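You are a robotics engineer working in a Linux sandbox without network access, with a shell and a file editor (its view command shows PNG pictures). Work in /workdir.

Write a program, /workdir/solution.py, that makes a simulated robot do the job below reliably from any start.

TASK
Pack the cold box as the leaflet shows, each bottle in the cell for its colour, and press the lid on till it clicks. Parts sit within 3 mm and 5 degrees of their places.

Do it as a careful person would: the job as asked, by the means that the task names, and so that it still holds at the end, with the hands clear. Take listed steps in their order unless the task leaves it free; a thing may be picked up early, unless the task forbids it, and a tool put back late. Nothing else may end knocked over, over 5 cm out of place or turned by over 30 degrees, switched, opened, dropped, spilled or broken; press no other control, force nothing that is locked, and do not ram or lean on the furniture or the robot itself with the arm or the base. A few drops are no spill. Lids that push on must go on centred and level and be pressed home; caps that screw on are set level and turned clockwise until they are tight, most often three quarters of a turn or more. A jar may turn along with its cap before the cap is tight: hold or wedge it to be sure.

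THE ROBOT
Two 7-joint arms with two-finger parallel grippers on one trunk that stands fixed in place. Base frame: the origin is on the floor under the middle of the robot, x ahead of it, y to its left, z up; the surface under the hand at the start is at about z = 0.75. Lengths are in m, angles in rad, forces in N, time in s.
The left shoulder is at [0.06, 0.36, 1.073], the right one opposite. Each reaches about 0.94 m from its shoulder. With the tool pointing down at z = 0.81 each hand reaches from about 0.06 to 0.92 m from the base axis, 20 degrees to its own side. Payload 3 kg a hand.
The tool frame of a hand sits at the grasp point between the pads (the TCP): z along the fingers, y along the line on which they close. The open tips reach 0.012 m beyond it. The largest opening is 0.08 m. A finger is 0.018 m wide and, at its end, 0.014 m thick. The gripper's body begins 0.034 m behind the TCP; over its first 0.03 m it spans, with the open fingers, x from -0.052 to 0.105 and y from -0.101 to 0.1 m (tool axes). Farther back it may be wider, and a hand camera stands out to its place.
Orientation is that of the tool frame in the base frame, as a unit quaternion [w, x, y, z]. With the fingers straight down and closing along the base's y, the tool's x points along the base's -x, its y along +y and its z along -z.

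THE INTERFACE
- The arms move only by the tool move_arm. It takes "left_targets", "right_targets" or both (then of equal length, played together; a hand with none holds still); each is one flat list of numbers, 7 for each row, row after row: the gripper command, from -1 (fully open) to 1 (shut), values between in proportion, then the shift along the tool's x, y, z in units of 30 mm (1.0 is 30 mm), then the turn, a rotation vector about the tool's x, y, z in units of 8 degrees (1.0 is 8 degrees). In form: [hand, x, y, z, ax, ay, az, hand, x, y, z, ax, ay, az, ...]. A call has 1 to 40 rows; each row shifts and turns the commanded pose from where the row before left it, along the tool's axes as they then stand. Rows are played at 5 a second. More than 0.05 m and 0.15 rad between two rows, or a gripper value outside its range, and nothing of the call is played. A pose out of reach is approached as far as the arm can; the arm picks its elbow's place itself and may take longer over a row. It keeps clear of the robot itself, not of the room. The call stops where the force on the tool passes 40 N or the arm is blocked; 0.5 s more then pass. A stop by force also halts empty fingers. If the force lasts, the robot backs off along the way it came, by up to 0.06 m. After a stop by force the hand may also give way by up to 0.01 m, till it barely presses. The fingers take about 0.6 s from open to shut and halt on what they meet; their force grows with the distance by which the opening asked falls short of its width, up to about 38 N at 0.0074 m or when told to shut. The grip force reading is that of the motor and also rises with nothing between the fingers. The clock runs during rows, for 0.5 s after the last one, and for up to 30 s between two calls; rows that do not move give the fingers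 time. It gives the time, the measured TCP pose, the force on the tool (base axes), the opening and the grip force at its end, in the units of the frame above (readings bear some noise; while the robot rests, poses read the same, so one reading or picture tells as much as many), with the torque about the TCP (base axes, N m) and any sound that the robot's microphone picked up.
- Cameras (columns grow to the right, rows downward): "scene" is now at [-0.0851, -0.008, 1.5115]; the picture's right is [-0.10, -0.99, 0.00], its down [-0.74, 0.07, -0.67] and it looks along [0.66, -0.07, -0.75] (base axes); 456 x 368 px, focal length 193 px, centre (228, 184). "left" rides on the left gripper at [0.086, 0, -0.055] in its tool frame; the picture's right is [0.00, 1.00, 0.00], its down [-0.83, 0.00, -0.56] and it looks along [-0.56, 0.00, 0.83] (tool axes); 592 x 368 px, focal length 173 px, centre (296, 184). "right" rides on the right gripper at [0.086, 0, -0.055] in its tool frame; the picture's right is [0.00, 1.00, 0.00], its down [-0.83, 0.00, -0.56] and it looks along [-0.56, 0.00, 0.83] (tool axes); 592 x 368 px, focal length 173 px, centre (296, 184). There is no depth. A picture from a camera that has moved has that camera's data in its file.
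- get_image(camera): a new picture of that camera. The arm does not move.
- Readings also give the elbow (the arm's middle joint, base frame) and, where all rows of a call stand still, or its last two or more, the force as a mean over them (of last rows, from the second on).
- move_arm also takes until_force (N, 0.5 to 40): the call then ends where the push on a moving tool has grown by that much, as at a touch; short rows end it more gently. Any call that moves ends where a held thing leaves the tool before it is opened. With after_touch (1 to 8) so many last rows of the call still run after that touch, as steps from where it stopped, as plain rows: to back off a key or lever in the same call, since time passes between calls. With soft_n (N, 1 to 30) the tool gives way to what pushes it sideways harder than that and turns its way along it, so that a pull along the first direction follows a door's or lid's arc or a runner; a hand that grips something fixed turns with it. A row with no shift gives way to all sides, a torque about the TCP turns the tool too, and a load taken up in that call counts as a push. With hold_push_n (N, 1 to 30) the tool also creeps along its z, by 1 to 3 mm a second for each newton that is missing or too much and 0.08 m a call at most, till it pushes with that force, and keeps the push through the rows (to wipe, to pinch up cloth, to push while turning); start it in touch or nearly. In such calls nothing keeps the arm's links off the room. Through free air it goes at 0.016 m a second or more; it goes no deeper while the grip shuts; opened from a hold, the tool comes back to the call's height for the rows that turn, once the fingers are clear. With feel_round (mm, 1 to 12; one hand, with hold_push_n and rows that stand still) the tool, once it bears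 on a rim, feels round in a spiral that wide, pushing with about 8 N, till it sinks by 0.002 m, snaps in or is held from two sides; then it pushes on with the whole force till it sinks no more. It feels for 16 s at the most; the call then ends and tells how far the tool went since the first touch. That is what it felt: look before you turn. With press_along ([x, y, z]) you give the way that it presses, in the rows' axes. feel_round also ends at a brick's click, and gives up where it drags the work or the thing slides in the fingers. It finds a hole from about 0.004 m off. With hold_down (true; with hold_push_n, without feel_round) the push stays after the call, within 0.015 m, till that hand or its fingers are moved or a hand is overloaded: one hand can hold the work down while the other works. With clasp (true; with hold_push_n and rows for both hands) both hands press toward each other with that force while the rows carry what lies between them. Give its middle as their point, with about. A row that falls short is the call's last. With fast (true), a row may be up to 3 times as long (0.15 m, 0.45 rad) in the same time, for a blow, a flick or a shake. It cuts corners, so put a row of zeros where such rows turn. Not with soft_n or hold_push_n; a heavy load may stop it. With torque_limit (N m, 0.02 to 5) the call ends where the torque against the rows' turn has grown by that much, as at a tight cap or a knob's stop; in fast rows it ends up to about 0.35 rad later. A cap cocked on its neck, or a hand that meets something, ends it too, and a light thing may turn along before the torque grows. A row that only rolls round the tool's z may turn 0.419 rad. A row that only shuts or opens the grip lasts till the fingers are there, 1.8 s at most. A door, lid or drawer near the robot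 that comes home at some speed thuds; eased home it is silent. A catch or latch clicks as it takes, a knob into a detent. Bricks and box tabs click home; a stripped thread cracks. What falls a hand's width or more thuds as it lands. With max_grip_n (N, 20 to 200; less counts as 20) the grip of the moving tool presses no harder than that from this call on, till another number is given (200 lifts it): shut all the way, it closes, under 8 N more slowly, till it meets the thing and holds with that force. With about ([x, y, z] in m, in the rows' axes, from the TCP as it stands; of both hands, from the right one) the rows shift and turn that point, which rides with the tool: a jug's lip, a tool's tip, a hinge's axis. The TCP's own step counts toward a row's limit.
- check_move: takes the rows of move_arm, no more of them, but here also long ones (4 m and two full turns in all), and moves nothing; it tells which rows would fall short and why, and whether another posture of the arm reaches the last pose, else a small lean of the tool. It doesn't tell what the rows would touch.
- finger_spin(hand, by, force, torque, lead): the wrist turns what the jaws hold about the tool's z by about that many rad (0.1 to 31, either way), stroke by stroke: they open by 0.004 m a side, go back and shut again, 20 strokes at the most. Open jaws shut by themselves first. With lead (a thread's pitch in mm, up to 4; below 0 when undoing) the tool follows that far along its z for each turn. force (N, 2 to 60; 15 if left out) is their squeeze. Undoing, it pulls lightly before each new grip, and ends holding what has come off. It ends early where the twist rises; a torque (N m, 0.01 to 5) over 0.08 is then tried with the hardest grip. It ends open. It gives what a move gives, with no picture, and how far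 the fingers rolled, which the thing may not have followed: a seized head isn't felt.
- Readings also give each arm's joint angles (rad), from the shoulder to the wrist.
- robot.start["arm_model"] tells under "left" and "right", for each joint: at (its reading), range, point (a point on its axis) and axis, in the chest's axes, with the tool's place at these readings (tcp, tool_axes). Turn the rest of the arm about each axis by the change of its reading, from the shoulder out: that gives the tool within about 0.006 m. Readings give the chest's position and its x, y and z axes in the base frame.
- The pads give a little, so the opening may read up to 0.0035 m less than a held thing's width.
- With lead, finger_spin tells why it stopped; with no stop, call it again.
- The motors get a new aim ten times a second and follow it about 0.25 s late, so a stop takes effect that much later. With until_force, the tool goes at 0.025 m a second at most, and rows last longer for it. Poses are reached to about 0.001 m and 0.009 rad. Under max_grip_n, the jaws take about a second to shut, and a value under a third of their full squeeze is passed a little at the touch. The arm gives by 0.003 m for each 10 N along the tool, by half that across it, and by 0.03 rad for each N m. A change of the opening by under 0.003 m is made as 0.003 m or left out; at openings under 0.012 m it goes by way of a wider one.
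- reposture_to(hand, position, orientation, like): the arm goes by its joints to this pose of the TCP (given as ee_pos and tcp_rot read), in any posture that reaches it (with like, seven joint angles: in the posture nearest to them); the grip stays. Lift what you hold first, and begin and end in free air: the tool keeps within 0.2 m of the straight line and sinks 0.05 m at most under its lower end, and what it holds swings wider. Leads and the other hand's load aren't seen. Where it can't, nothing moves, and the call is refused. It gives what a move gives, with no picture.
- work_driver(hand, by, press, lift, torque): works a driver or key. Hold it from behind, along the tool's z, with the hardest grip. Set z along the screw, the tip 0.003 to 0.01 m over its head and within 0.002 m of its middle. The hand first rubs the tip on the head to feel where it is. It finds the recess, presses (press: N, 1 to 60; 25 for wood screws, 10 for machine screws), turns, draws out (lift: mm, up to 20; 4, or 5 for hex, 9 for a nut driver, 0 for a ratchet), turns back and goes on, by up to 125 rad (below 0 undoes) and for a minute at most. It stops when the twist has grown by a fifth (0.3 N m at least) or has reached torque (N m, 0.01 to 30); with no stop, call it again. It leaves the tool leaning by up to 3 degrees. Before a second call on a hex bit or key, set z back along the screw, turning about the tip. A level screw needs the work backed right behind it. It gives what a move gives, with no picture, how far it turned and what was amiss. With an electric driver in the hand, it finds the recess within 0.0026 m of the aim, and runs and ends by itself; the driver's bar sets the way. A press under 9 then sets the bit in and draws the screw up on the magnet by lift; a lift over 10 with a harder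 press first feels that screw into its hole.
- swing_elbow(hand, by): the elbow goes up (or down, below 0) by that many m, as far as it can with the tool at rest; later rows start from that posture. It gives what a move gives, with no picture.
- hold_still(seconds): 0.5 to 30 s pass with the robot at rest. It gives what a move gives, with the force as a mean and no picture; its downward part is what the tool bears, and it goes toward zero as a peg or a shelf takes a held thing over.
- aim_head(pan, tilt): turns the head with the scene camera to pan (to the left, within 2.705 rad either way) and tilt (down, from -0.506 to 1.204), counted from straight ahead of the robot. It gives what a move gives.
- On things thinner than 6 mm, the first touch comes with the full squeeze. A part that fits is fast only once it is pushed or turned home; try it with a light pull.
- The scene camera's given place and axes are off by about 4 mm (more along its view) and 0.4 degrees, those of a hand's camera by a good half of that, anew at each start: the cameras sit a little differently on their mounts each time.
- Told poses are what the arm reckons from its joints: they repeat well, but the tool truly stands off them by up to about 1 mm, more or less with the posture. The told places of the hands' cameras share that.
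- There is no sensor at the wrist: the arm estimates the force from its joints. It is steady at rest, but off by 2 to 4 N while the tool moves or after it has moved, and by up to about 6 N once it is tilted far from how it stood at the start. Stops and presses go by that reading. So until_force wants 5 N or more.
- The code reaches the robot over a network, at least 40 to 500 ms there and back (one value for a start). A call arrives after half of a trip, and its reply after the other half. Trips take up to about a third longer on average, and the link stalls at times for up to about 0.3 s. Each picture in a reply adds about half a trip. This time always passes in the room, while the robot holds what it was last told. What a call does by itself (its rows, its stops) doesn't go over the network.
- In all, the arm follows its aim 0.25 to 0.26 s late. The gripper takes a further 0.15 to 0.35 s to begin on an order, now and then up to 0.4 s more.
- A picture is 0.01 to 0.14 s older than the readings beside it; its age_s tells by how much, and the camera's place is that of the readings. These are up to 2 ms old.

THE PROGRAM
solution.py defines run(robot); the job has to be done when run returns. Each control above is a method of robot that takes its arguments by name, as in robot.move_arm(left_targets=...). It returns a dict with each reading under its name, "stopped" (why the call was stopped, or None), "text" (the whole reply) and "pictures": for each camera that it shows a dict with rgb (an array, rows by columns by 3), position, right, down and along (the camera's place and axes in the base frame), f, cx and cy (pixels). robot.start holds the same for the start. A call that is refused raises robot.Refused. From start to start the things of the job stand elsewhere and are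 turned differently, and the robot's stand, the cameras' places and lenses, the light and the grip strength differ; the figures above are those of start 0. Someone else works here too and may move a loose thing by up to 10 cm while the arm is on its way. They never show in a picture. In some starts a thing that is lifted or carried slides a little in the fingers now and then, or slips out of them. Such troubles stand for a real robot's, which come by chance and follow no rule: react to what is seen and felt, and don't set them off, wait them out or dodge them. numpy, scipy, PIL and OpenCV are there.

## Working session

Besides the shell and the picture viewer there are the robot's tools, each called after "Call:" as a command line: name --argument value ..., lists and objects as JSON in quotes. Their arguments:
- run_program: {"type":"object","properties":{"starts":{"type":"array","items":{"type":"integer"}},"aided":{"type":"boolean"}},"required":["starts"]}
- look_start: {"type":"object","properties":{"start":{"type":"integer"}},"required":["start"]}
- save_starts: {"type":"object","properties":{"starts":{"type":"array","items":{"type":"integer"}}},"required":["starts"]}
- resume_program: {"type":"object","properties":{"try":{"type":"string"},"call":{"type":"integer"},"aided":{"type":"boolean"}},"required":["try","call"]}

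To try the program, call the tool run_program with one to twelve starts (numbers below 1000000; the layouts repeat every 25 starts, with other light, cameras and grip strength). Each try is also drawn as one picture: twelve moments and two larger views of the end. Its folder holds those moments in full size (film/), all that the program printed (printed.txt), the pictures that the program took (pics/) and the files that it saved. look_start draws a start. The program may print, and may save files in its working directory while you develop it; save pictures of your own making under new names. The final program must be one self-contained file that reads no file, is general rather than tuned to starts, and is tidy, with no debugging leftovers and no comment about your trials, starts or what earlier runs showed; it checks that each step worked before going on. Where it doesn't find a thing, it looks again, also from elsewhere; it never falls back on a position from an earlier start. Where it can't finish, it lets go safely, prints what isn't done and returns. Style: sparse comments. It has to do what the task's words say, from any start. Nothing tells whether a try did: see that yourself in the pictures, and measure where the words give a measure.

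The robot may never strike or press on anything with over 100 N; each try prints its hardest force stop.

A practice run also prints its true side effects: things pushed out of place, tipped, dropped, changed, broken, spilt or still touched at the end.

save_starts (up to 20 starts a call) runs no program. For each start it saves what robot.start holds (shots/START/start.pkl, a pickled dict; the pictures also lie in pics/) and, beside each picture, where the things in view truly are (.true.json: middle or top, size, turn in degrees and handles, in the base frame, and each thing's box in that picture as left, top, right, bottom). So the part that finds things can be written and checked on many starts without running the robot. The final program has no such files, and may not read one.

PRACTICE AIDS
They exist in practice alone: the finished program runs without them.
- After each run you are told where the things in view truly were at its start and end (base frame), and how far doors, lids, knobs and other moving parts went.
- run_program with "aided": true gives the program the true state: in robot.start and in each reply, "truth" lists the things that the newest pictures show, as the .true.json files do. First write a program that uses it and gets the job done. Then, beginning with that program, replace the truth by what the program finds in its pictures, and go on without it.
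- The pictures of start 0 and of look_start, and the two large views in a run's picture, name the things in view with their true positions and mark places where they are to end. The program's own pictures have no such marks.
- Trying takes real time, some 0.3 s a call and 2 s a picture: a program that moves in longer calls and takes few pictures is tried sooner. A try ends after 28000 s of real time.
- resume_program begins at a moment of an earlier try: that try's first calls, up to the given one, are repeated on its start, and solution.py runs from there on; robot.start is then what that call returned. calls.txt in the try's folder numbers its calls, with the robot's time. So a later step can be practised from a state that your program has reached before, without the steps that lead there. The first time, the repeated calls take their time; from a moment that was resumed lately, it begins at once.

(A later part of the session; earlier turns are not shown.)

```bash
cd /workdir/dev; cat p7_hand.py
```

```text
# ---------------------------------------------------------------- handling

class Fitting:
    """How a part goes in: the heights over its place where it gets tight, how far to sway it there
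    (along, across and round), the height under which it can't fall over any more, and its angle at the rim."""

    def __init__(self, spots, sway, guided, askew=0):
        self.spots, self.sway, self.guided, self.askew = spots, np.array(sway), guided, askew


FITTINGS = {'long divider': Fitting((0.044, 0.0385), (0.0013, 0.0012, 0.02), 0.037),
            'short divider': Fitting((0.068, 0.055, 0.028), (0.0013, 0.0007, 0), 0.023, askew=0.36),
            'ice pack': Fitting((0.067, 0.043), (0.0012, 0.0012, 0), 0.02),
            'logger': Fitting((0.044,), (0.0012, 0.0012, 0), 0.02),
            'bottle': Fitting((0.066,), (0.0012, 0.0012, 0), 0.015),
            'lid': Fitting((0.018, 0.010), (0.002, 0.002, 0), 0.0065)}
CLICK_FORCE = 35
OVER_CAPS = 0.058  # the height over its seat at which the lid clears the packed bottles


def descent(T, depth, step):
    return [raised(T, -d) for d in np.linspace(0, depth, int(np.ceil(depth / step)) + 1)[1:]]


def threading(start, end, spots, sway, gently=0.008):
    """Legs of offsets (x, y, z, yaw) that lead a part down to its place, swaying it at the tight spots."""
    def straight(high, low, step):
        return [(0, 0, h, 0) for h in np.linspace(high, low, int(np.ceil(max(0, high - low) / step)) + 1)[1:]]

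    legs = []
    for spot in (s for s in spots if start > s > end):
        depths = np.linspace(-0.0008, 0.005, 31)
        sizes = np.interp(depths, (0, 0.0012, 0.004, 0.005), (0, 1, 1, 0))[:, None]
        waves = sizes * sway * np.sin(2 * np.pi * np.arange(len(depths))[:, None] / (13, 7.5, 10))
        legs += [straight(start, spot + 0.001, 0.003), list(np.insert(waves, 2, spot - depths, axis=1))]
        start = spot - depths[-1]
    slow = min(start, end + gently)
    return legs + [straight(start, slow, 0.004) + straight(slow, end, 0.0016)]


def slewing(start, rim, angle):
    """Offsets that lead a card past the rim at an angle, where it has room to spare, and straighten it inside."""
    heights = np.interp(range(1, 21), (3, 8, 20), (start, rim - 0.004, rim - 0.0085))
    yaws = np.interp(range(1, 21), (0, 3, 8, 20), (0, angle, angle, 0))
    return [(0, 0, height, yaw) for height, yaw in zip(heights, yaws)]


def clearly_better(fit, than):
    return fit.merit > than.merit + 0.08 * than.count + 3


def is_squashed(arm):
    """The foam lid gives in the fingers, and can't be measured till it has its shape again."""
    return arm.load.kind == 'lid' and arm.opening < arm.grips.width - 0.002


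class Handler(Bench):
    """Picks things up, carries them and puts them down."""

    def side_view(self, arm, thing, slant):
        headings = yaw_of(thing.at) + np.array([0.5, -0.5]) * np.pi
        heading = headings[np.cos(headings - arm.bearing(thing.middle())).argmax()]
        return self.look(arm, thing.middle(), 0.17 if 'divider' in thing.kind else 0.22, heading, slant)

    def refit(self, thing, views):
        """Measures a resting thing anew; it has to be about where it was thought to be."""
        others = self.others(thing)
        if thing.kind == 'bottle':
            fit, far = (fit_bottle(thing.at, self.board, views, others, spread) for spread in (0.002, 0.008))
        else:
            spread = ((0.003, 0.003, 0.001, 0.01, 0.01, 0.02) if thing.kind == 'lid'
                      else (0.002, 0.0015, 0.0007, 0.02, 0.01, 0.012))
            fit, far = (Fit(thing.shape, thing.at, k * np.array(spread), views, others) for k in (1, 4))
        dev('refit', thing.name, np.array(fit.matches) * 100, fit.count, fit.moved * 1e3, fit.merit, far.merit, shows_colour(views[-1], thing, fit.at, others))  #DEV
        fit = far if clearly_better(far, fit) else fit
        if fit.matches[-1] < 0.55 or shows_colour(views[-1], thing, fit.at, others) < 0.4:
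            raise Trouble(f'the {thing.name} is not where it was')
        thing.at = fit.at

    def pick(self, plan):
        arm, thing, grips = plan.arm, plan.thing, plan.grips
        self.get_ready(arm)
        if arm.is_contorted():
            self.park(arm)
        arm.width = grips.width + 2 * grips.gape
        loaded = np.vstack([hand_points(grips.width), carry(inv(plan.style), thing.shape.hull)])
        take, put = plan.grasp(), plan.target @ plan.style
        if not find_route(arm, raised(take, 0.05), raised(put, 0.085), loaded, self.others(thing)):
            arm.shunned += [take, put]
            raise Trouble(f'no free way for the {thing.name}')
        views = [] if isinstance(thing.shape, Round) else self.side_view(arm, thing, 0.7)
        for _ in range(2):
            before = plan.grasp()
            self.travel(arm, raised(before, HOVER))
            self.refit(thing, views + [self.snap(arm)])
            plan.face(before)
            grasp = plan.grasp()
            if np.linalg.norm(grasp[:3, 3] - before[:3, 3]) < 0.01:
                break
        grasp = roomiest(grasp, hand_points(arm.width), self.things)
        if clearance([grasp], hand_points(arm.width), self.things) < -0.001:
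            arm.shunned.append(grasp)
            raise Trouble(f'no room for the fingers at the {thing.name}')
        arm.move(raised(grasp, HOVER - 0.008))
        arm.feel(descent(arm.aim, HOVER - 0.008, 0.005), 2)
        if arm.reply['stopped'] or arm.short_of(grasp, 0.002): dev('DESC', untwist(inv(grasp) @ arm.at) * 1e3, arm.force, arm.reply['stopped']); self.snap(arm)  #DEV
        if arm.short_of(grasp, 0.005):
            arm.shunned.append(grasp)
            arm.move(raised(arm.at, HOVER))
            raise Trouble(f'the fingers did not get down to the {thing.name}')
        thing.at = thing.at @ plan.spin
        arm.jaws(0)
        local = inv(thing.at) @ arm.at
        arm.hold = plan.hold = inv(pose(local[:3, 3] * (1, 0, 1), tool_axes(0, np.arctan2(local[0, 2], -local[2, 2]))))
        dev('shut', arm.opening * 1e3, arm.reply[arm.side + '_finger_force'], local[:3, 3] * 1e3)  #DEV
        arm.load, arm.grips, arm.origin = thing, grips, thing.at
        if not grips.holds(arm.opening):
            raise Trouble(f'the fingers missed the {thing.name}')
        stopped = arm.play([raised(arm.aim, h) for h in (0.005, 0.015, 0.03, 0.05)])
        if stopped or not grips.holds(arm.opening):
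            raise Trouble(f'the {thing.name} did not come up')

    def scoop(self, plan):
        """Takes up a fallen ice pack."""
        arm, pack = plan.arm, plan.thing
        self.get_ready(arm)
        arm.width = plan.width
        views = self.side_view(arm, pack, 0.7)
        self.travel(arm, plan.approach()[0])
        self.refit(pack, views + [self.snap(arm)])
        way = plan.approach()
        arm.move(way[0])
        arm.feel(way, 2)
        dev('under', untwist(inv(way[-1]) @ arm.at) * 1e3, arm.force); self.snap(arm); dev_pack(self)  #DEV
        if arm.short_of(way[-1], 0.004):
            arm.shunned.append(way[-1])
            arm.move(way[0])
            raise Trouble('the fingers did not get round the edge of the ice pack')
        arm.jaws(0)
        dev('shut', arm.opening * 1e3, arm.force); self.snap(arm); dev_pack(self)  #DEV
        arm.load, arm.grips, arm.origin = pack, plan.grips, plan.target
        arm.hold = plan.hold = inv(plan.style)
        stopped = arm.move(raised(arm.aim, 0.03 + 0.06 * plan.attack), step=0.004)
        dev('up', arm.opening * 1e3, arm.force); self.snap(arm); dev_pack(self)  #DEV
        if stopped or not plan.grips.holds(arm.opening):
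            raise Trouble('the ice pack did not come up')

    def gauge(self, plan):
        """Measures how the load sits in the fingers. Returns the view."""
        arm, thing, grips = plan.arm, plan.thing, plan.grips
        if not grips.holds(arm.opening):
            raise Trouble(f'the {thing.name} has left the fingers')
        view = self.snap(arm)
        if is_squashed(arm):
            return view
        fit, far = (Fit(thing.shape, view.tool @ plan.hold, (shift, 0.0007, shift, 0.005, pitch, 0.005),
                        [view], self.others(thing), jitter=0, pivot=inv(plan.hold)[:3, 3])
                    for shift, pitch in (grips.settling, (0.004, 0.08) if any(grips.settling) else (0, 0)))
        dev('gauge', fit.match, fit.count, fit.moved * 1e3, fit.merit, 'far', far.merit, far.moved * 1e3, arm.opening * 1e3)  #DEV
        if clearly_better(far, fit) and far.match > 0.5:
            fit, plan.hold = far, inv(view.tool) @ far.at
        arm.hold = inv(view.tool) @ fit.at if fit.match > 0.5 else plan.hold
        thing.at = view.tool @ arm.hold
        return view

    def refit_box(self, views):
        """Measures the box as this posture of the arm sees it."""
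        spread = (0.0015, 0.0015, 0.001, 0.003, 0.003, 0.005)
        fit = Fit(self.box.shape, self.board.at, spread, views, self.others(self.box), jitter=0)
        if fit.match > 0.5 and fit.count > 80:
            self.box.at = fit.at

    def let_go(self, arm, at, room=LET_GO):
        thing = arm.load
        arm.jaws(max(0.012, arm.grips.width + 2 * room))
        arm.load, thing.at = None, at
        arm.play([raised(arm.aim, h) for h in (0.006, 0.015, 0.03, HOVER)])

    def free_places(self, thing):
        """Places on the board where the thing may be stood, the near and roomy ones first."""
        yaws = [0] if thing.kind == 'bottle' else np.arange(12) * np.pi / 12
        around = self.others(thing, self.board)
        if thing.kind in HOLDER_SIZE:
            holders = [self.place_of(x, y, 0, yaw) for kind, x, y, yaw in HOLDERS if kind == thing.kind]
            return [T for T in holders if gap(carry(T, thing.shape.hull), around) > 0.002]
        places, corners = [], thing.shape.hull.max(0) * [(1, 1, 0), (1, -1, 0), (-1, 1, 0), (-1, -1, 0)]
        for (x, y), yaw in itertools.product(patch(-0.35, 0.35, -0.16, 0.05, 0.035), yaws):
            T = self.place_of(x, y, 0, yaw)
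            points = carry(T, thing.shape.hull)
            foot = points[points[:, 2] < T[2, 3] + 0.001]
            room = min(gap(points, around), 4 * gap(foot + 0.012 * UP, [self.board]) - 0.005)
            if room > 0.012 and np.sum(support(self.board, carry(T, corners)) == 0) > 1:
                places.append((np.linalg.norm(T[:3, 3] - thing.at[:3, 3]) - 20 * min(room, 0.035), T))
        return [T for _, T in sorted(places, key=lambda p: p[0])]

    def resting_place(self, arm):
        """Where the load can be put by: a bottle on a free place, anything else where it came from."""
        if arm.load.kind == 'bottle':
            others, points = self.others(arm.load), hand_points(WIDE)
            for spot in self.free_places(arm.load)[:20]:
                places = spot @ np.array(arm.grips.spins)
                costs = arm.effort(places @ inv(arm.hold))
                for k in np.argsort(costs)[:np.isfinite(costs).sum()]:
                    tool = places[k] @ inv(arm.hold)
                    if clearance([tool], points, others) > 0.004 and self.route(arm, raised(tool, 0.03)):
                        return places[k]
        return arm.origin

    def set_down(self, arm, place):
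        """Lowers the load onto a place or into a holder till it touches, and lets go."""
        kind, tool = arm.load.kind, place @ inv(arm.hold)
        spots = HOLDER_SIZE[kind][2:] if kind in HOLDER_SIZE else ()
        self.travel(arm, raised(tool, 0.03))
        for attempt, sway in enumerate((0.0012, -0.0024, 0.004) if spots else (0, 0)):
            for leg in threading(0.03, -0.008, spots, np.array([sway, sway, 0]), gently=0.016):
                if arm.feel([shifted(tool, step[:3]) for step in leg], (5 if 'divider' in kind else 2) * attempt):
                    break
            height = arm.at[2, 3] - tool[2, 3]
            dev('set', height * 1e3, arm.force)  #DEV
            if height < (0.02 if kind == 'lid' else 0.009):
                return self.let_go(arm, place, 0.006)
            arm.move(raised(tool, max(0.03, height + 0.01)))
        raise Trouble(f'something is in the way of the {arm.load.name}')

    def free_hand(self, arm):
        """After a mishap: puts the load back where it came from, or opens the empty fingers."""
        arm.rest()
        if arm.grips.holds(arm.opening):
            self.snap(arm); dev_tru(self, arm.load, inv(self.box.at) @ arm.at @ arm.hold)  #DEV
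            self.set_down(arm, self.resting_place(arm))
        else:
            arm.move(raised(arm.aim, 0.02), until_force=10)
            self.let_go(arm, arm.origin, arm.grips.gape)

    def insert(self, plan, cell):
        """Puts the load into its cell, given in the box frame."""
        arm, thing, fitting = plan.arm, plan.thing, FITTINGS[plan.thing.kind]
        is_lid, aside = thing.kind == 'lid', 0.0
        if 'divider' in thing.kind:  # one that had hung by an end is aimed away from that end
            aside = np.clip(0.01 * (inv(self.box.at @ cell) @ arm.origin)[0, 2], -0.001, 0.001)

        def tool(x, y, height, yaw=0.0):
            return self.box.at @ cell @ flat(x + aside, y, height, yaw) @ inv(arm.hold)

        def measure():
            view = self.gauge(plan)
            if not is_lid:
                self.refit_box([view])

        def offset():
            return inv(self.box.at @ cell) @ arm.at @ arm.hold

        top, end = fitting.spots[0] + 0.006, plan.drop or -0.002
        spots = () if thing.kind == 'bottle' else fitting.spots
        self.travel(arm, tool(0, 0, OVER_CAPS if is_lid else top + 0.008))
        for height in np.arange(OVER_CAPS, top, -0.004)[1:]:
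            if is_squashed(arm):
                arm.move(tool(0, 0, height))
        measure()
        for attempt, wider in enumerate((1, -1.3, 1.8, -2.4, 3, -1)):
            arm.move(tool(0, 0, top))
            measure()
            dev_tru(self, thing, cell)  #DEV
            arm.move(tool(0, 0, top))
            sway = (np.sign(wider) if is_lid else wider) * fitting.sway
            legs = threading(top, end, spots, sway)
            if fitting.askew and top > fitting.spots[0]:
                angle = min((fitting.askew, -fitting.askew), key=lambda yaw: arm.solve([tool(0, 0, top, yaw)])[1][0])
                entry = slewing(top, fitting.spots[0], angle)
                legs = [entry, *threading(entry[-1][2], end, spots, sway)]
            for leg in legs:
                if arm.feel([tool(*step) for step in leg], attempt // 2):
                    break
            if not plan.grips.holds(arm.opening):
                break
            height = offset()[2, 3]
            dev('down', offset()[:3, 3] * 1e3, arm.force, arm.reply['stopped'] is not None)  #DEV
            if is_lid:
                self.gauge(plan)
                slope = offset()[2, 0]
                dev('slope', slope * 1e3, offset()[:3, 3] * 1e3); dev_tru(self, thing, cell)  #DEV
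                if height < fitting.guided and abs(slope) < 0.012 and self.press_home(arm):
                    break
                aside += 0.002 * np.clip(slope / 0.012, -1, 1)
            elif height < (fitting.guided if attempt > 1 or 'divider' in thing.kind else plan.drop + 0.004):
                break
            else:
                self.snap(arm); dev_tru(self, thing, cell)  #DEV
                spots = (height + 0.001, *(s for s in fitting.spots if s < height - 0.005))
                top = height + 0.006
        else:
            arm.move(tool(0, 0, OVER_CAPS if is_lid else fitting.spots[0] + 0.02))
            raise Trouble(f'the {thing.name} does not go in')
        self.let_go(arm, self.box.at @ cell)

    def press_home(self, arm):
        """Presses down firmly, and tells whether it clicked."""
        arm.heard = ''
        arm.play(descent(arm.aim, 0.03, 0.001), until_force=CLICK_FORCE)
        dev('press', arm.force, arm.heard)  #DEV
        return 'snap' in arm.heard or 'click' in arm.heard

    def inspect(self, plan):
        """How far the highest end of a part that was put in stands over its place."""
        arm, thing = plan.arm, plan.thing
        views = [self.snap(arm)]
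        if 'divider' in thing.kind or thing.kind == 'lid':
            views += self.side_view(arm, thing, 0.5 if 'divider' in thing.kind else 1.0)
        fit = Fit(thing.shape, thing.at, (0.001, 0.001, 0.008, 0.02, 0.04, 0.01), views, self.others(thing))
        if 'divider' in thing.kind and fit.match < 0.8:
            hung = [thing.at @ pose((0, 0, 0.022), turn([0, slope, 0])) for slope in (0, 0.28, -0.28)]
            other = best_fit(thing.shape, hung, (0.003, 0.002, 0.004, 0.04, 0.03, 0.015), views, self.others(thing))
            dev('hung', other.match, other.merit, fit.merit)  #DEV
            fit = other if clearly_better(other, fit) and other.match > fit.match else fit
        dev('check', thing.name, fit.match, fit.count, fit.moved * 1e3, fit.doubt * 1e3, shows_colour(views[0], thing, fit.at, self.others(thing))); dev_tru(self, thing, inv(self.box.at) @ thing.at)  #DEV
        if fit.match < 0.4:
            raise Trouble(f'the {thing.name} is not seen in its place')
        ends = np.array([(s * thing.shape.hull[:, 0].max(), 0, 0) for s in (1, -1)])
        doubt = np.hypot(fit.doubt[2], ends[0, 0] * fit.doubt[4])
        return carry(inv(thing.at) @ fit.at, ends)[:, 2].max() - 2 * doubt, fit.at

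    def push_down(self, plan, force):
        """Presses on a part in its place with shut fingertips."""
        arm, thing = plan.arm, plan.thing
        tips = pose((plan.style[0, 3], 0.006, thing.shape.height + 0.012), plan.style[:3, :3])
        arm.width = 0
        self.travel(arm, raised(thing.at @ tips, 0.04))
        arm.play(descent(arm.aim, 0.044 + 0.0004 * force, 0.0015), until_force=force)
        arm.move(raised(arm.at, 0.04))
```

```bash
cd /workdir/dev; cat p4_move.py
```

```text
# ---------------------------------------------------------------- getting about

SIGHT = np.arccos(EYE[2, 2])


def clearance(poses, points, things):
    return gap(np.vstack([carry(T, points) for T in poses]), things)


def arm_clearance(arm, poses, things):
    """How far the forearm and wrist stay from the things; -1 where a pose is out of reach."""
    q, cost = arm.solve(poses)
    if not np.isfinite(cost).all():
        return -1
    middles, radii = arm.links(q)
    return gap(middles, things + [arm.keep_out], radii)


def find_route(arm, start, goal, points, things):
    """Stops that lead the hand, given as points with its load, to the goal: above loose things where it can."""
    ends = [(T[:3, 3], arm_clearance(arm, [T], things)) for T in (start, goal)]
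    marginal = [place for place, room in ends if room == -1]
    end_rooms = [(T, clearance([T], points, things) - 0.001) for T in (start, goal)]
    arm_room = min([0.02] + [room - 0.003 for _, room in ends if room > -1])

    def room_due(T):
        """Close by an end, and straight over it, the hand may be as near to things as it is there."""
        return min(0.02, *(room + max(0, np.abs(T - end)[:2].max() - 0.01) / 3 for end, room in end_rooms))

    def lifted(T, level):
        return raised(T, max(0, TABLE + level - carry(T, points)[:, 2].min()))

    def eased(T, by):
        out = (T[:3, 3] - arm.shoulder) * (1, 1, 0)
        return shifted(T, unit(out) * np.clip(0.48 - np.linalg.norm(out), -by, by))

    routes = [(-1 if np.allclose(start[:2], goal[:2], atol=0.02) else 6, [goal])]
    for by, level in itertools.product((0, 0.08, 0.2), (0.075, 0.115, 0.15, 0.2, 0.27, 0.34)):
        a, b = lifted(start, level), lifted(goal, level)
        a2, b2, cost = eased(a, by), eased(b, by), 5 * by + (3 * level if level > 0.1 else 3)
        routes.append((cost, [a, a2, b2, b, goal]))
        routes.append((cost + 0.5, [a, a2, pose(a2[:3, 3], b[:3, :3]), b2, b, goal]))
        routes.append((cost + 0.6, [a, a2, pose(b2[:3, 3], a[:3, :3]), b2, b, goal]))
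        if by:
            routes += [(cost + 1, [a, a2, b2, goal]), (cost + 1.1, [a2, b2, b, goal]), (cost + 2, [a2, b2, goal])]
    best = (np.inf, None)
    for cost, route in sorted(routes, key=lambda r: r[0]):
        if cost >= best[0]:
            break
        stops = [b for a, b in zip([start] + route, route) if not np.allclose(a, b, atol=1e-3)] or [goal]
        poses = [T for a, b in zip([start] + stops, stops) for T in arm.between(a, b, 0.02)]
        inner = [T for T in poses[::-2] if all(np.linalg.norm(T[:3, 3] - place) > 0.04 for place in marginal)]
        spare = arm_clearance(arm, inner, things) if inner else arm_room
        if spare >= min(arm_room, 0.004):
            rooms = gaps(np.vstack([carry(T, points) for T in poses]), things).reshape(len(poses), -1).min(1)
            due = np.array([room_due(T) for T in poses])
            cost += 200 * max(0, *(due - rooms)) + 100 * max(0, arm_room - spare)
            if (rooms >= np.minimum(due, 0.006)).all() and cost < best[0]:
                best = (cost, stops)
    return best[1]


def viewpoints(arm, target, distance, heading, slant):
    """Tool poses whose camera sees the target about so, the best first. Slant is counted from above."""
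    poses, costs = [], []
    for aside, steeper, farther, under in itertools.product(
            (0, 0.3, -0.3, 0.6, -0.6, 1.0, -1.0, 1.5, -1.5), (0, 0.2, -0.2, -0.45), (1, 1.2, 1.5), (0, 0.2, 0.4)):
        angle = slant - steeper
        sight = turn([0, 0, heading + aside]) @ (np.sin(angle), 0, -np.cos(angle))
        pitch = angle - SIGHT + under
        axes = tool_axes(heading + aside, pitch)
        poses.append(pose(target - distance * farther * sight - axes @ EYE[:3, 3], axes))
        costs.append((aside / 0.6) ** 2 + (steeper / 0.3) ** 2 + ((farther - 1) / 0.25) ** 2 + (pitch / 0.5) ** 2
                     + (under / 0.6) ** 2)
    costs = np.array(costs) + arm.solve(poses)[1]
    return [poses[k] for k in np.argsort(costs) if np.isfinite(costs[k])]


# ---------------------------------------------------------------- choosing grips

class Grips:
    """How a kind of part may be taken: its width there, and the TCP's offsets and heights with their costs.

    Settling is how far it shifts and pitches in the closing fingers. Taken at a skew, it swings into line with them.
    Where the fingers come from the side, they may stay back a little.
    """

    def __init__(self, width, offsets, heights, leans, spins=2, drops=(0,), gape=0.007, give=0.004, settling=(0, 0),
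                 skews=(0,), backs=()):
        self.width, self.drops, self.gape, self.settling = width, drops, gape, settling
        self.least, self.skews = max(width - give, 0.4 * width), np.radians(skews)
        self.spins = [flat(0, 0, 0, 2 * np.pi * k / spins) for k in range(spins)]
        self.styles = [(pose((side * x, 0, z), tool_axes(0, np.radians(way * lean))) @ pose((0, 0, -back)),
                        x_cost + z_cost + min((lean / 35) ** 2, lean / 30) + (back / 0.007) ** 2)
                       for x, x_cost in offsets for side in ((1, -1) if x else (1,)) for z, z_cost in heights
                       for lean in leans for way in ((1, -1) if lean else (1,))
                       for back in ((0, *backs) if lean > 30 else (0,))]

    def holds(self, opening):
        return self.least < opening < self.width + 0.003


GRIPS = {
    'long divider': Grips(0.003, [(0, 0), (0.045, 1.5)], [(0.052, 0), (0.055, 0.3), (0.058, 1.0)],
                          (0, 8, 16, 24), drops=(0.028,)),
    'short divider': Grips(0.003, [(0, 0), (0.018, 0.8), (0.027, 1.2)], [(0.052, 0), (0.055, 0.3), (0.058, 1.0)],
                           (0, 10, 20, 30), drops=(0.019,)),
    'ice pack': Grips(0.020, [(0, 0), (0.018, 0.4), (0.03, 1.0)], [(0.0795, 0), (0.082, 0.2)],
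                      (0, 10, 20, 30, 40), drops=(0, 0.003, 0.006), settling=(0.0012, 0.025)),
    'logger': Grips(0.0146, [(0, 0), (0.003, 0.1)], [(0.082, 0), (0.085, 0.2)], (0, 12, 24, 36, 50, 63, 76, 90), 24,
                    drops=(0, 0.004, 0.008), settling=(0.0005, 0.008), backs=(0.004, 0.007, 0.01)),
    'bottle': Grips(0.0294, [(0, 0)], [(0.0865, 0)], (0, 12, 24, 36, 45, 54, 63, 72, 81, 90), 24,
                    drops=(0, 0.004), gape=0.009, settling=(0.0015, 0.03), backs=(0.004, 0.007)),
    'lid': Grips(0.0252, [(0, 0), (0.015, 0.3), (0.028, 1.0)], [(0.0655, 0), (0.068, 0.2)], (0, 10, 20, 30, 40, 48),
                 gape=0.018, give=0.015, settling=(0.001, 0.012), skews=(0, 18, -18, 34, -34)),
}
BY_THE_BODY = Grips(0.0424, [(0, 0)], [(0.05, 0), (0.04, 0.1), (0.03, 0.4)], (45, 54, 63, 72, 81, 90), 24,
                    gape=0.007, settling=(0.002, 0.04), backs=(0.004, 0.008))
LET_GO = 0.0035
HOVER = 0.055


class Plan:
    """One carry: the arm, the tool's pose on the part, the part's spin at the pick, and where it is to go."""

    def __init__(self, thing, arm, grips, style, spin, target, drop, cost):
        self.thing, self.arm, self.grips, self.style, self.spin = thing, arm, grips, style, spin
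        self.target, self.drop, self.cost = target, drop, cost
        self.hold = None

    def grasp(self):
        return self.thing.at @ self.spin @ self.style

    def face(self, grasp):
        """Keeps the hand's heading as in this grasp, after a round thing was measured anew."""
        if isinstance(self.thing.shape, Round):
            self.spin = flat(0, 0, 0, yaw_of(inv(self.thing.at) @ grasp @ inv(self.style)))


def roomiest(grasp, points, things):
    """The grasp, or one slightly off it where that makes room for the hand."""
    changes = np.array(list(itertools.product([0], (0, 2, -2), [0], (0, 25, -25), (0, 35, -35), [0]))) / 1000
    rooms = np.minimum(0.0015, [clearance([grasp @ twist(change)], points, things) for change in changes])
    return grasp @ twist(changes[np.argmax(rooms - 1e-4 * np.count_nonzero(changes, axis=1))])


def plan_carry(thing, targets, arms, things, limit=np.inf, grips=None):
    """The easiest way to take the thing to one of the targets, given as (pose, cost); or None."""
    grips = grips or GRIPS[thing.kind]
    others = [t for t in things if t is not thing]
    wide, narrow = hand_points(grips.width + 2 * grips.gape), hand_points(grips.width + 2 * LET_GO)
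    styles = np.array([s for s, _ in grips.styles])
    spins = np.array(grips.spins)
    places = np.array([T @ spin for T, _ in targets for spin in spins])
    place_costs = np.repeat([c for _, c in targets], len(spins))

    def easiest(arm, poses, costs, points, among, least, drops, rise):
        best = (np.inf, None, 0)
        for k in np.argsort(costs):
            if costs[k] >= best[0]:
                break
            for drop in drops:
                T = raised(poses[k], drop)
                room = clearance([T], points, among)
                if room > least:
                    room = min(room, clearance([raised(T, h) for h in (0.012, 0.03, 0.06)], points, among))
                cost = costs[k] + 70 * (drop - drops[0]) + 100 * max(0, 0.006 - room)
                if room > least and cost < best[0]:
                    room = arm_clearance(arm, [T, raised(T, rise)], among)
                    cost += 100 * max(0, 0.015 - room) + (arm_clearance(arm, [raised(T, 0.1)], []) < 0)
                    if room > -0.008 and cost < best[0]:
                        best = (cost, k, drop)
        return best

    def swings_freely(spin):
        return gap(carry(thing.at @ spin, thing.shape.hull), [t for t in others if t.kind != 'board']) > 0.006

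    turns = np.array([[spin @ pose(style[:3, 3]) @ flat(0, 0, 0, skew) @ pose(-style[:3, 3])
                       for skew in grips.skews for spin in spins] for style in styles])
    skews = np.repeat(np.abs(grips.skews), len(spins))
    picks, puts = thing.at @ turns @ styles[:, None], places[None] @ styles[:, None]
    options = []
    for arm in arms:
        pick_costs = arm.effort(picks) + 4 * skews
        usable = np.isfinite(pick_costs).any(1)
        put_costs = np.full(puts.shape[:2], np.inf)
        put_costs[usable] = arm.effort(puts[usable]) + place_costs
        options += [(cost + pick_costs[i].min() + put_costs[i].min(), i, arm, pick_costs[i], put_costs[i])
                    for i, (_, cost) in enumerate(grips.styles)]
    plan = None
    for bound, i, arm, pick_costs, put_costs in sorted(options, key=lambda o: o[0]):
        if bound >= limit:
            break
        for k in np.flatnonzero(skews):
            if pick_costs[k] < limit and not swings_freely(turns[i, k]):
                pick_costs[k] = np.inf
        pick_cost, j, _ = easiest(arm, picks[i], pick_costs, wide, things, 0.002, (0,), HOVER)
        if j is not None:
            put_cost, k, drop = easiest(arm, puts[i], put_costs, narrow, others, 0.0012, grips.drops, 0.085)
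            cost = grips.styles[i][1] + pick_cost + put_cost
            if cost < limit:
                plan, limit = Plan(thing, arm, grips, styles[i], turns[i, j], places[k], drop, cost), cost
    return plan


EDGES = [pose(SHAPES['ice pack'].middle, turn([0, k * np.pi / 2, 0]) @ turn([0, 0, m * np.pi]))
         for k in range(4) for m in range(2)]


def half_across(edge):
    return np.abs(edge[:3, 2]) @ np.ptp(SHAPES['ice pack'].hull, axis=0) / 2


class Scoop:
    """A way to take a fallen ice pack by an edge: pinched at an angle, it swings into line as it is lifted.

    The edge is a frame at the pack's middle, with z pointing out through that edge and y out of the upper face.
    """

    grips = GRIPS['ice pack']

    def __init__(self, thing, edge, offset, pitch, heading, attack, depth):
        reach, pinch = half_across(edge) - 0.005, (0.015 + depth * np.sin(attack)) / np.cos(attack) + 0.005
        corner, rolled = edge @ pose((offset, -0.005, reach)), 0.005 * attack
        in_line = edge @ pose((offset, 0, reach), tool_axes(heading, pitch)) @ pose((0, 0, depth - 0.012))
        self.bite = corner @ pose(axes=turn([-attack, 0, 0])) @ pose((0, pinch / 2 - 0.01, 0)) @ inv(corner) @ in_line
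        self.style, self.depth = shifted(in_line, rolled * edge[:3, 2]), max(0.001, depth - rolled)
        self.thing, self.attack, self.width = thing, attack, min(WIDE, pinch + (0.006 if attack else 0.012))
        self.cost = (attack / 0.9) ** 2 + 0.01 / self.depth + (offset / 0.035) ** 2 + (pitch / 0.8) ** 2
        self.arm = self.target = self.hold = None

    def grasp(self):
        return self.thing.at @ self.bite

    def approach(self):
        return [self.grasp() @ pose((0, 0, -back)) for back in np.linspace(0.045, 0, 12)]

    def is_free(self, things, others):
        points, way = hand_points(self.width), self.approach()[::-2]
        return (clearance(way[:1], points, others) > 0.0015 and clearance(way, points, things) > 0.001
                and clearance([raised(way[0], h) for h in (0.02, 0.05, 0.08)], points, others) > 0.0015)


def plan_scoop(pack, holders, arms, things):
    """The easiest scoop that stands the pack in one of the holders, upright or else on its side; or None."""
    others = [t for t in things if t is not pack]
    places = np.array([T @ pose(half_across(top) * UP) @ inv(top) for T in holders for top in EDGES]).reshape(-1, 4, 4)
    place_costs = np.where(np.abs(places[:, 2, 0]) < 0.5, 0, 3 if abs(pack.at[2, 0]) < 0.9 else np.inf)
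    edges = [edge for edge in EDGES if (pack.at @ edge)[2, 1] > -0.3 and (pack.at @ edge)[2, 2] > -0.5]
    scoops = []
    for grip in itertools.product(edges, np.linspace(-0.03, 0.03, 5), np.radians((0, 25, -25, 48, -48)), (0, np.pi)):
        for attack in np.radians((0, 15, 30, 45, 57, 68)):
            tried = (Scoop(pack, *grip, attack, depth) for depth in (0.02, 0.016, 0.012, 0.009, 0.007))
            scoops += itertools.islice((s for s in tried if s.is_free(things, others)), 1)
    options = []
    for arm in arms if scoops else []:
        for scoop, cost in zip(scoops, arm.effort(np.array([s.grasp() for s in scoops]))):
            options.append((scoop.cost + cost, scoop, arm))
    best, limit = None, np.inf
    for cost, scoop, arm in sorted(options, key=lambda o: o[0]):
        if cost < limit and arm_clearance(arm, scoop.approach()[::5] + [raised(scoop.grasp(), 0.08)], others) > 0:
            puts = places @ scoop.style
            lever = np.linalg.norm((puts[:, :3, 3] - places[:, :3] @ (*pack.shape.middle, 1))[:, :2], axis=1)
            totals = cost + place_costs + arm.effort(puts) + 0.3 * lever / scoop.depth
            for total, place, put in zip(totals, places, puts):
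                if (total < limit and clearance([put], hand_points(0.034), others) > 0.004
                        and arm_clearance(arm, [put, raised(put, 0.05)], others) > 0):
                    best, limit, scoop.arm, scoop.target = scoop, total, arm, place
    return best
```

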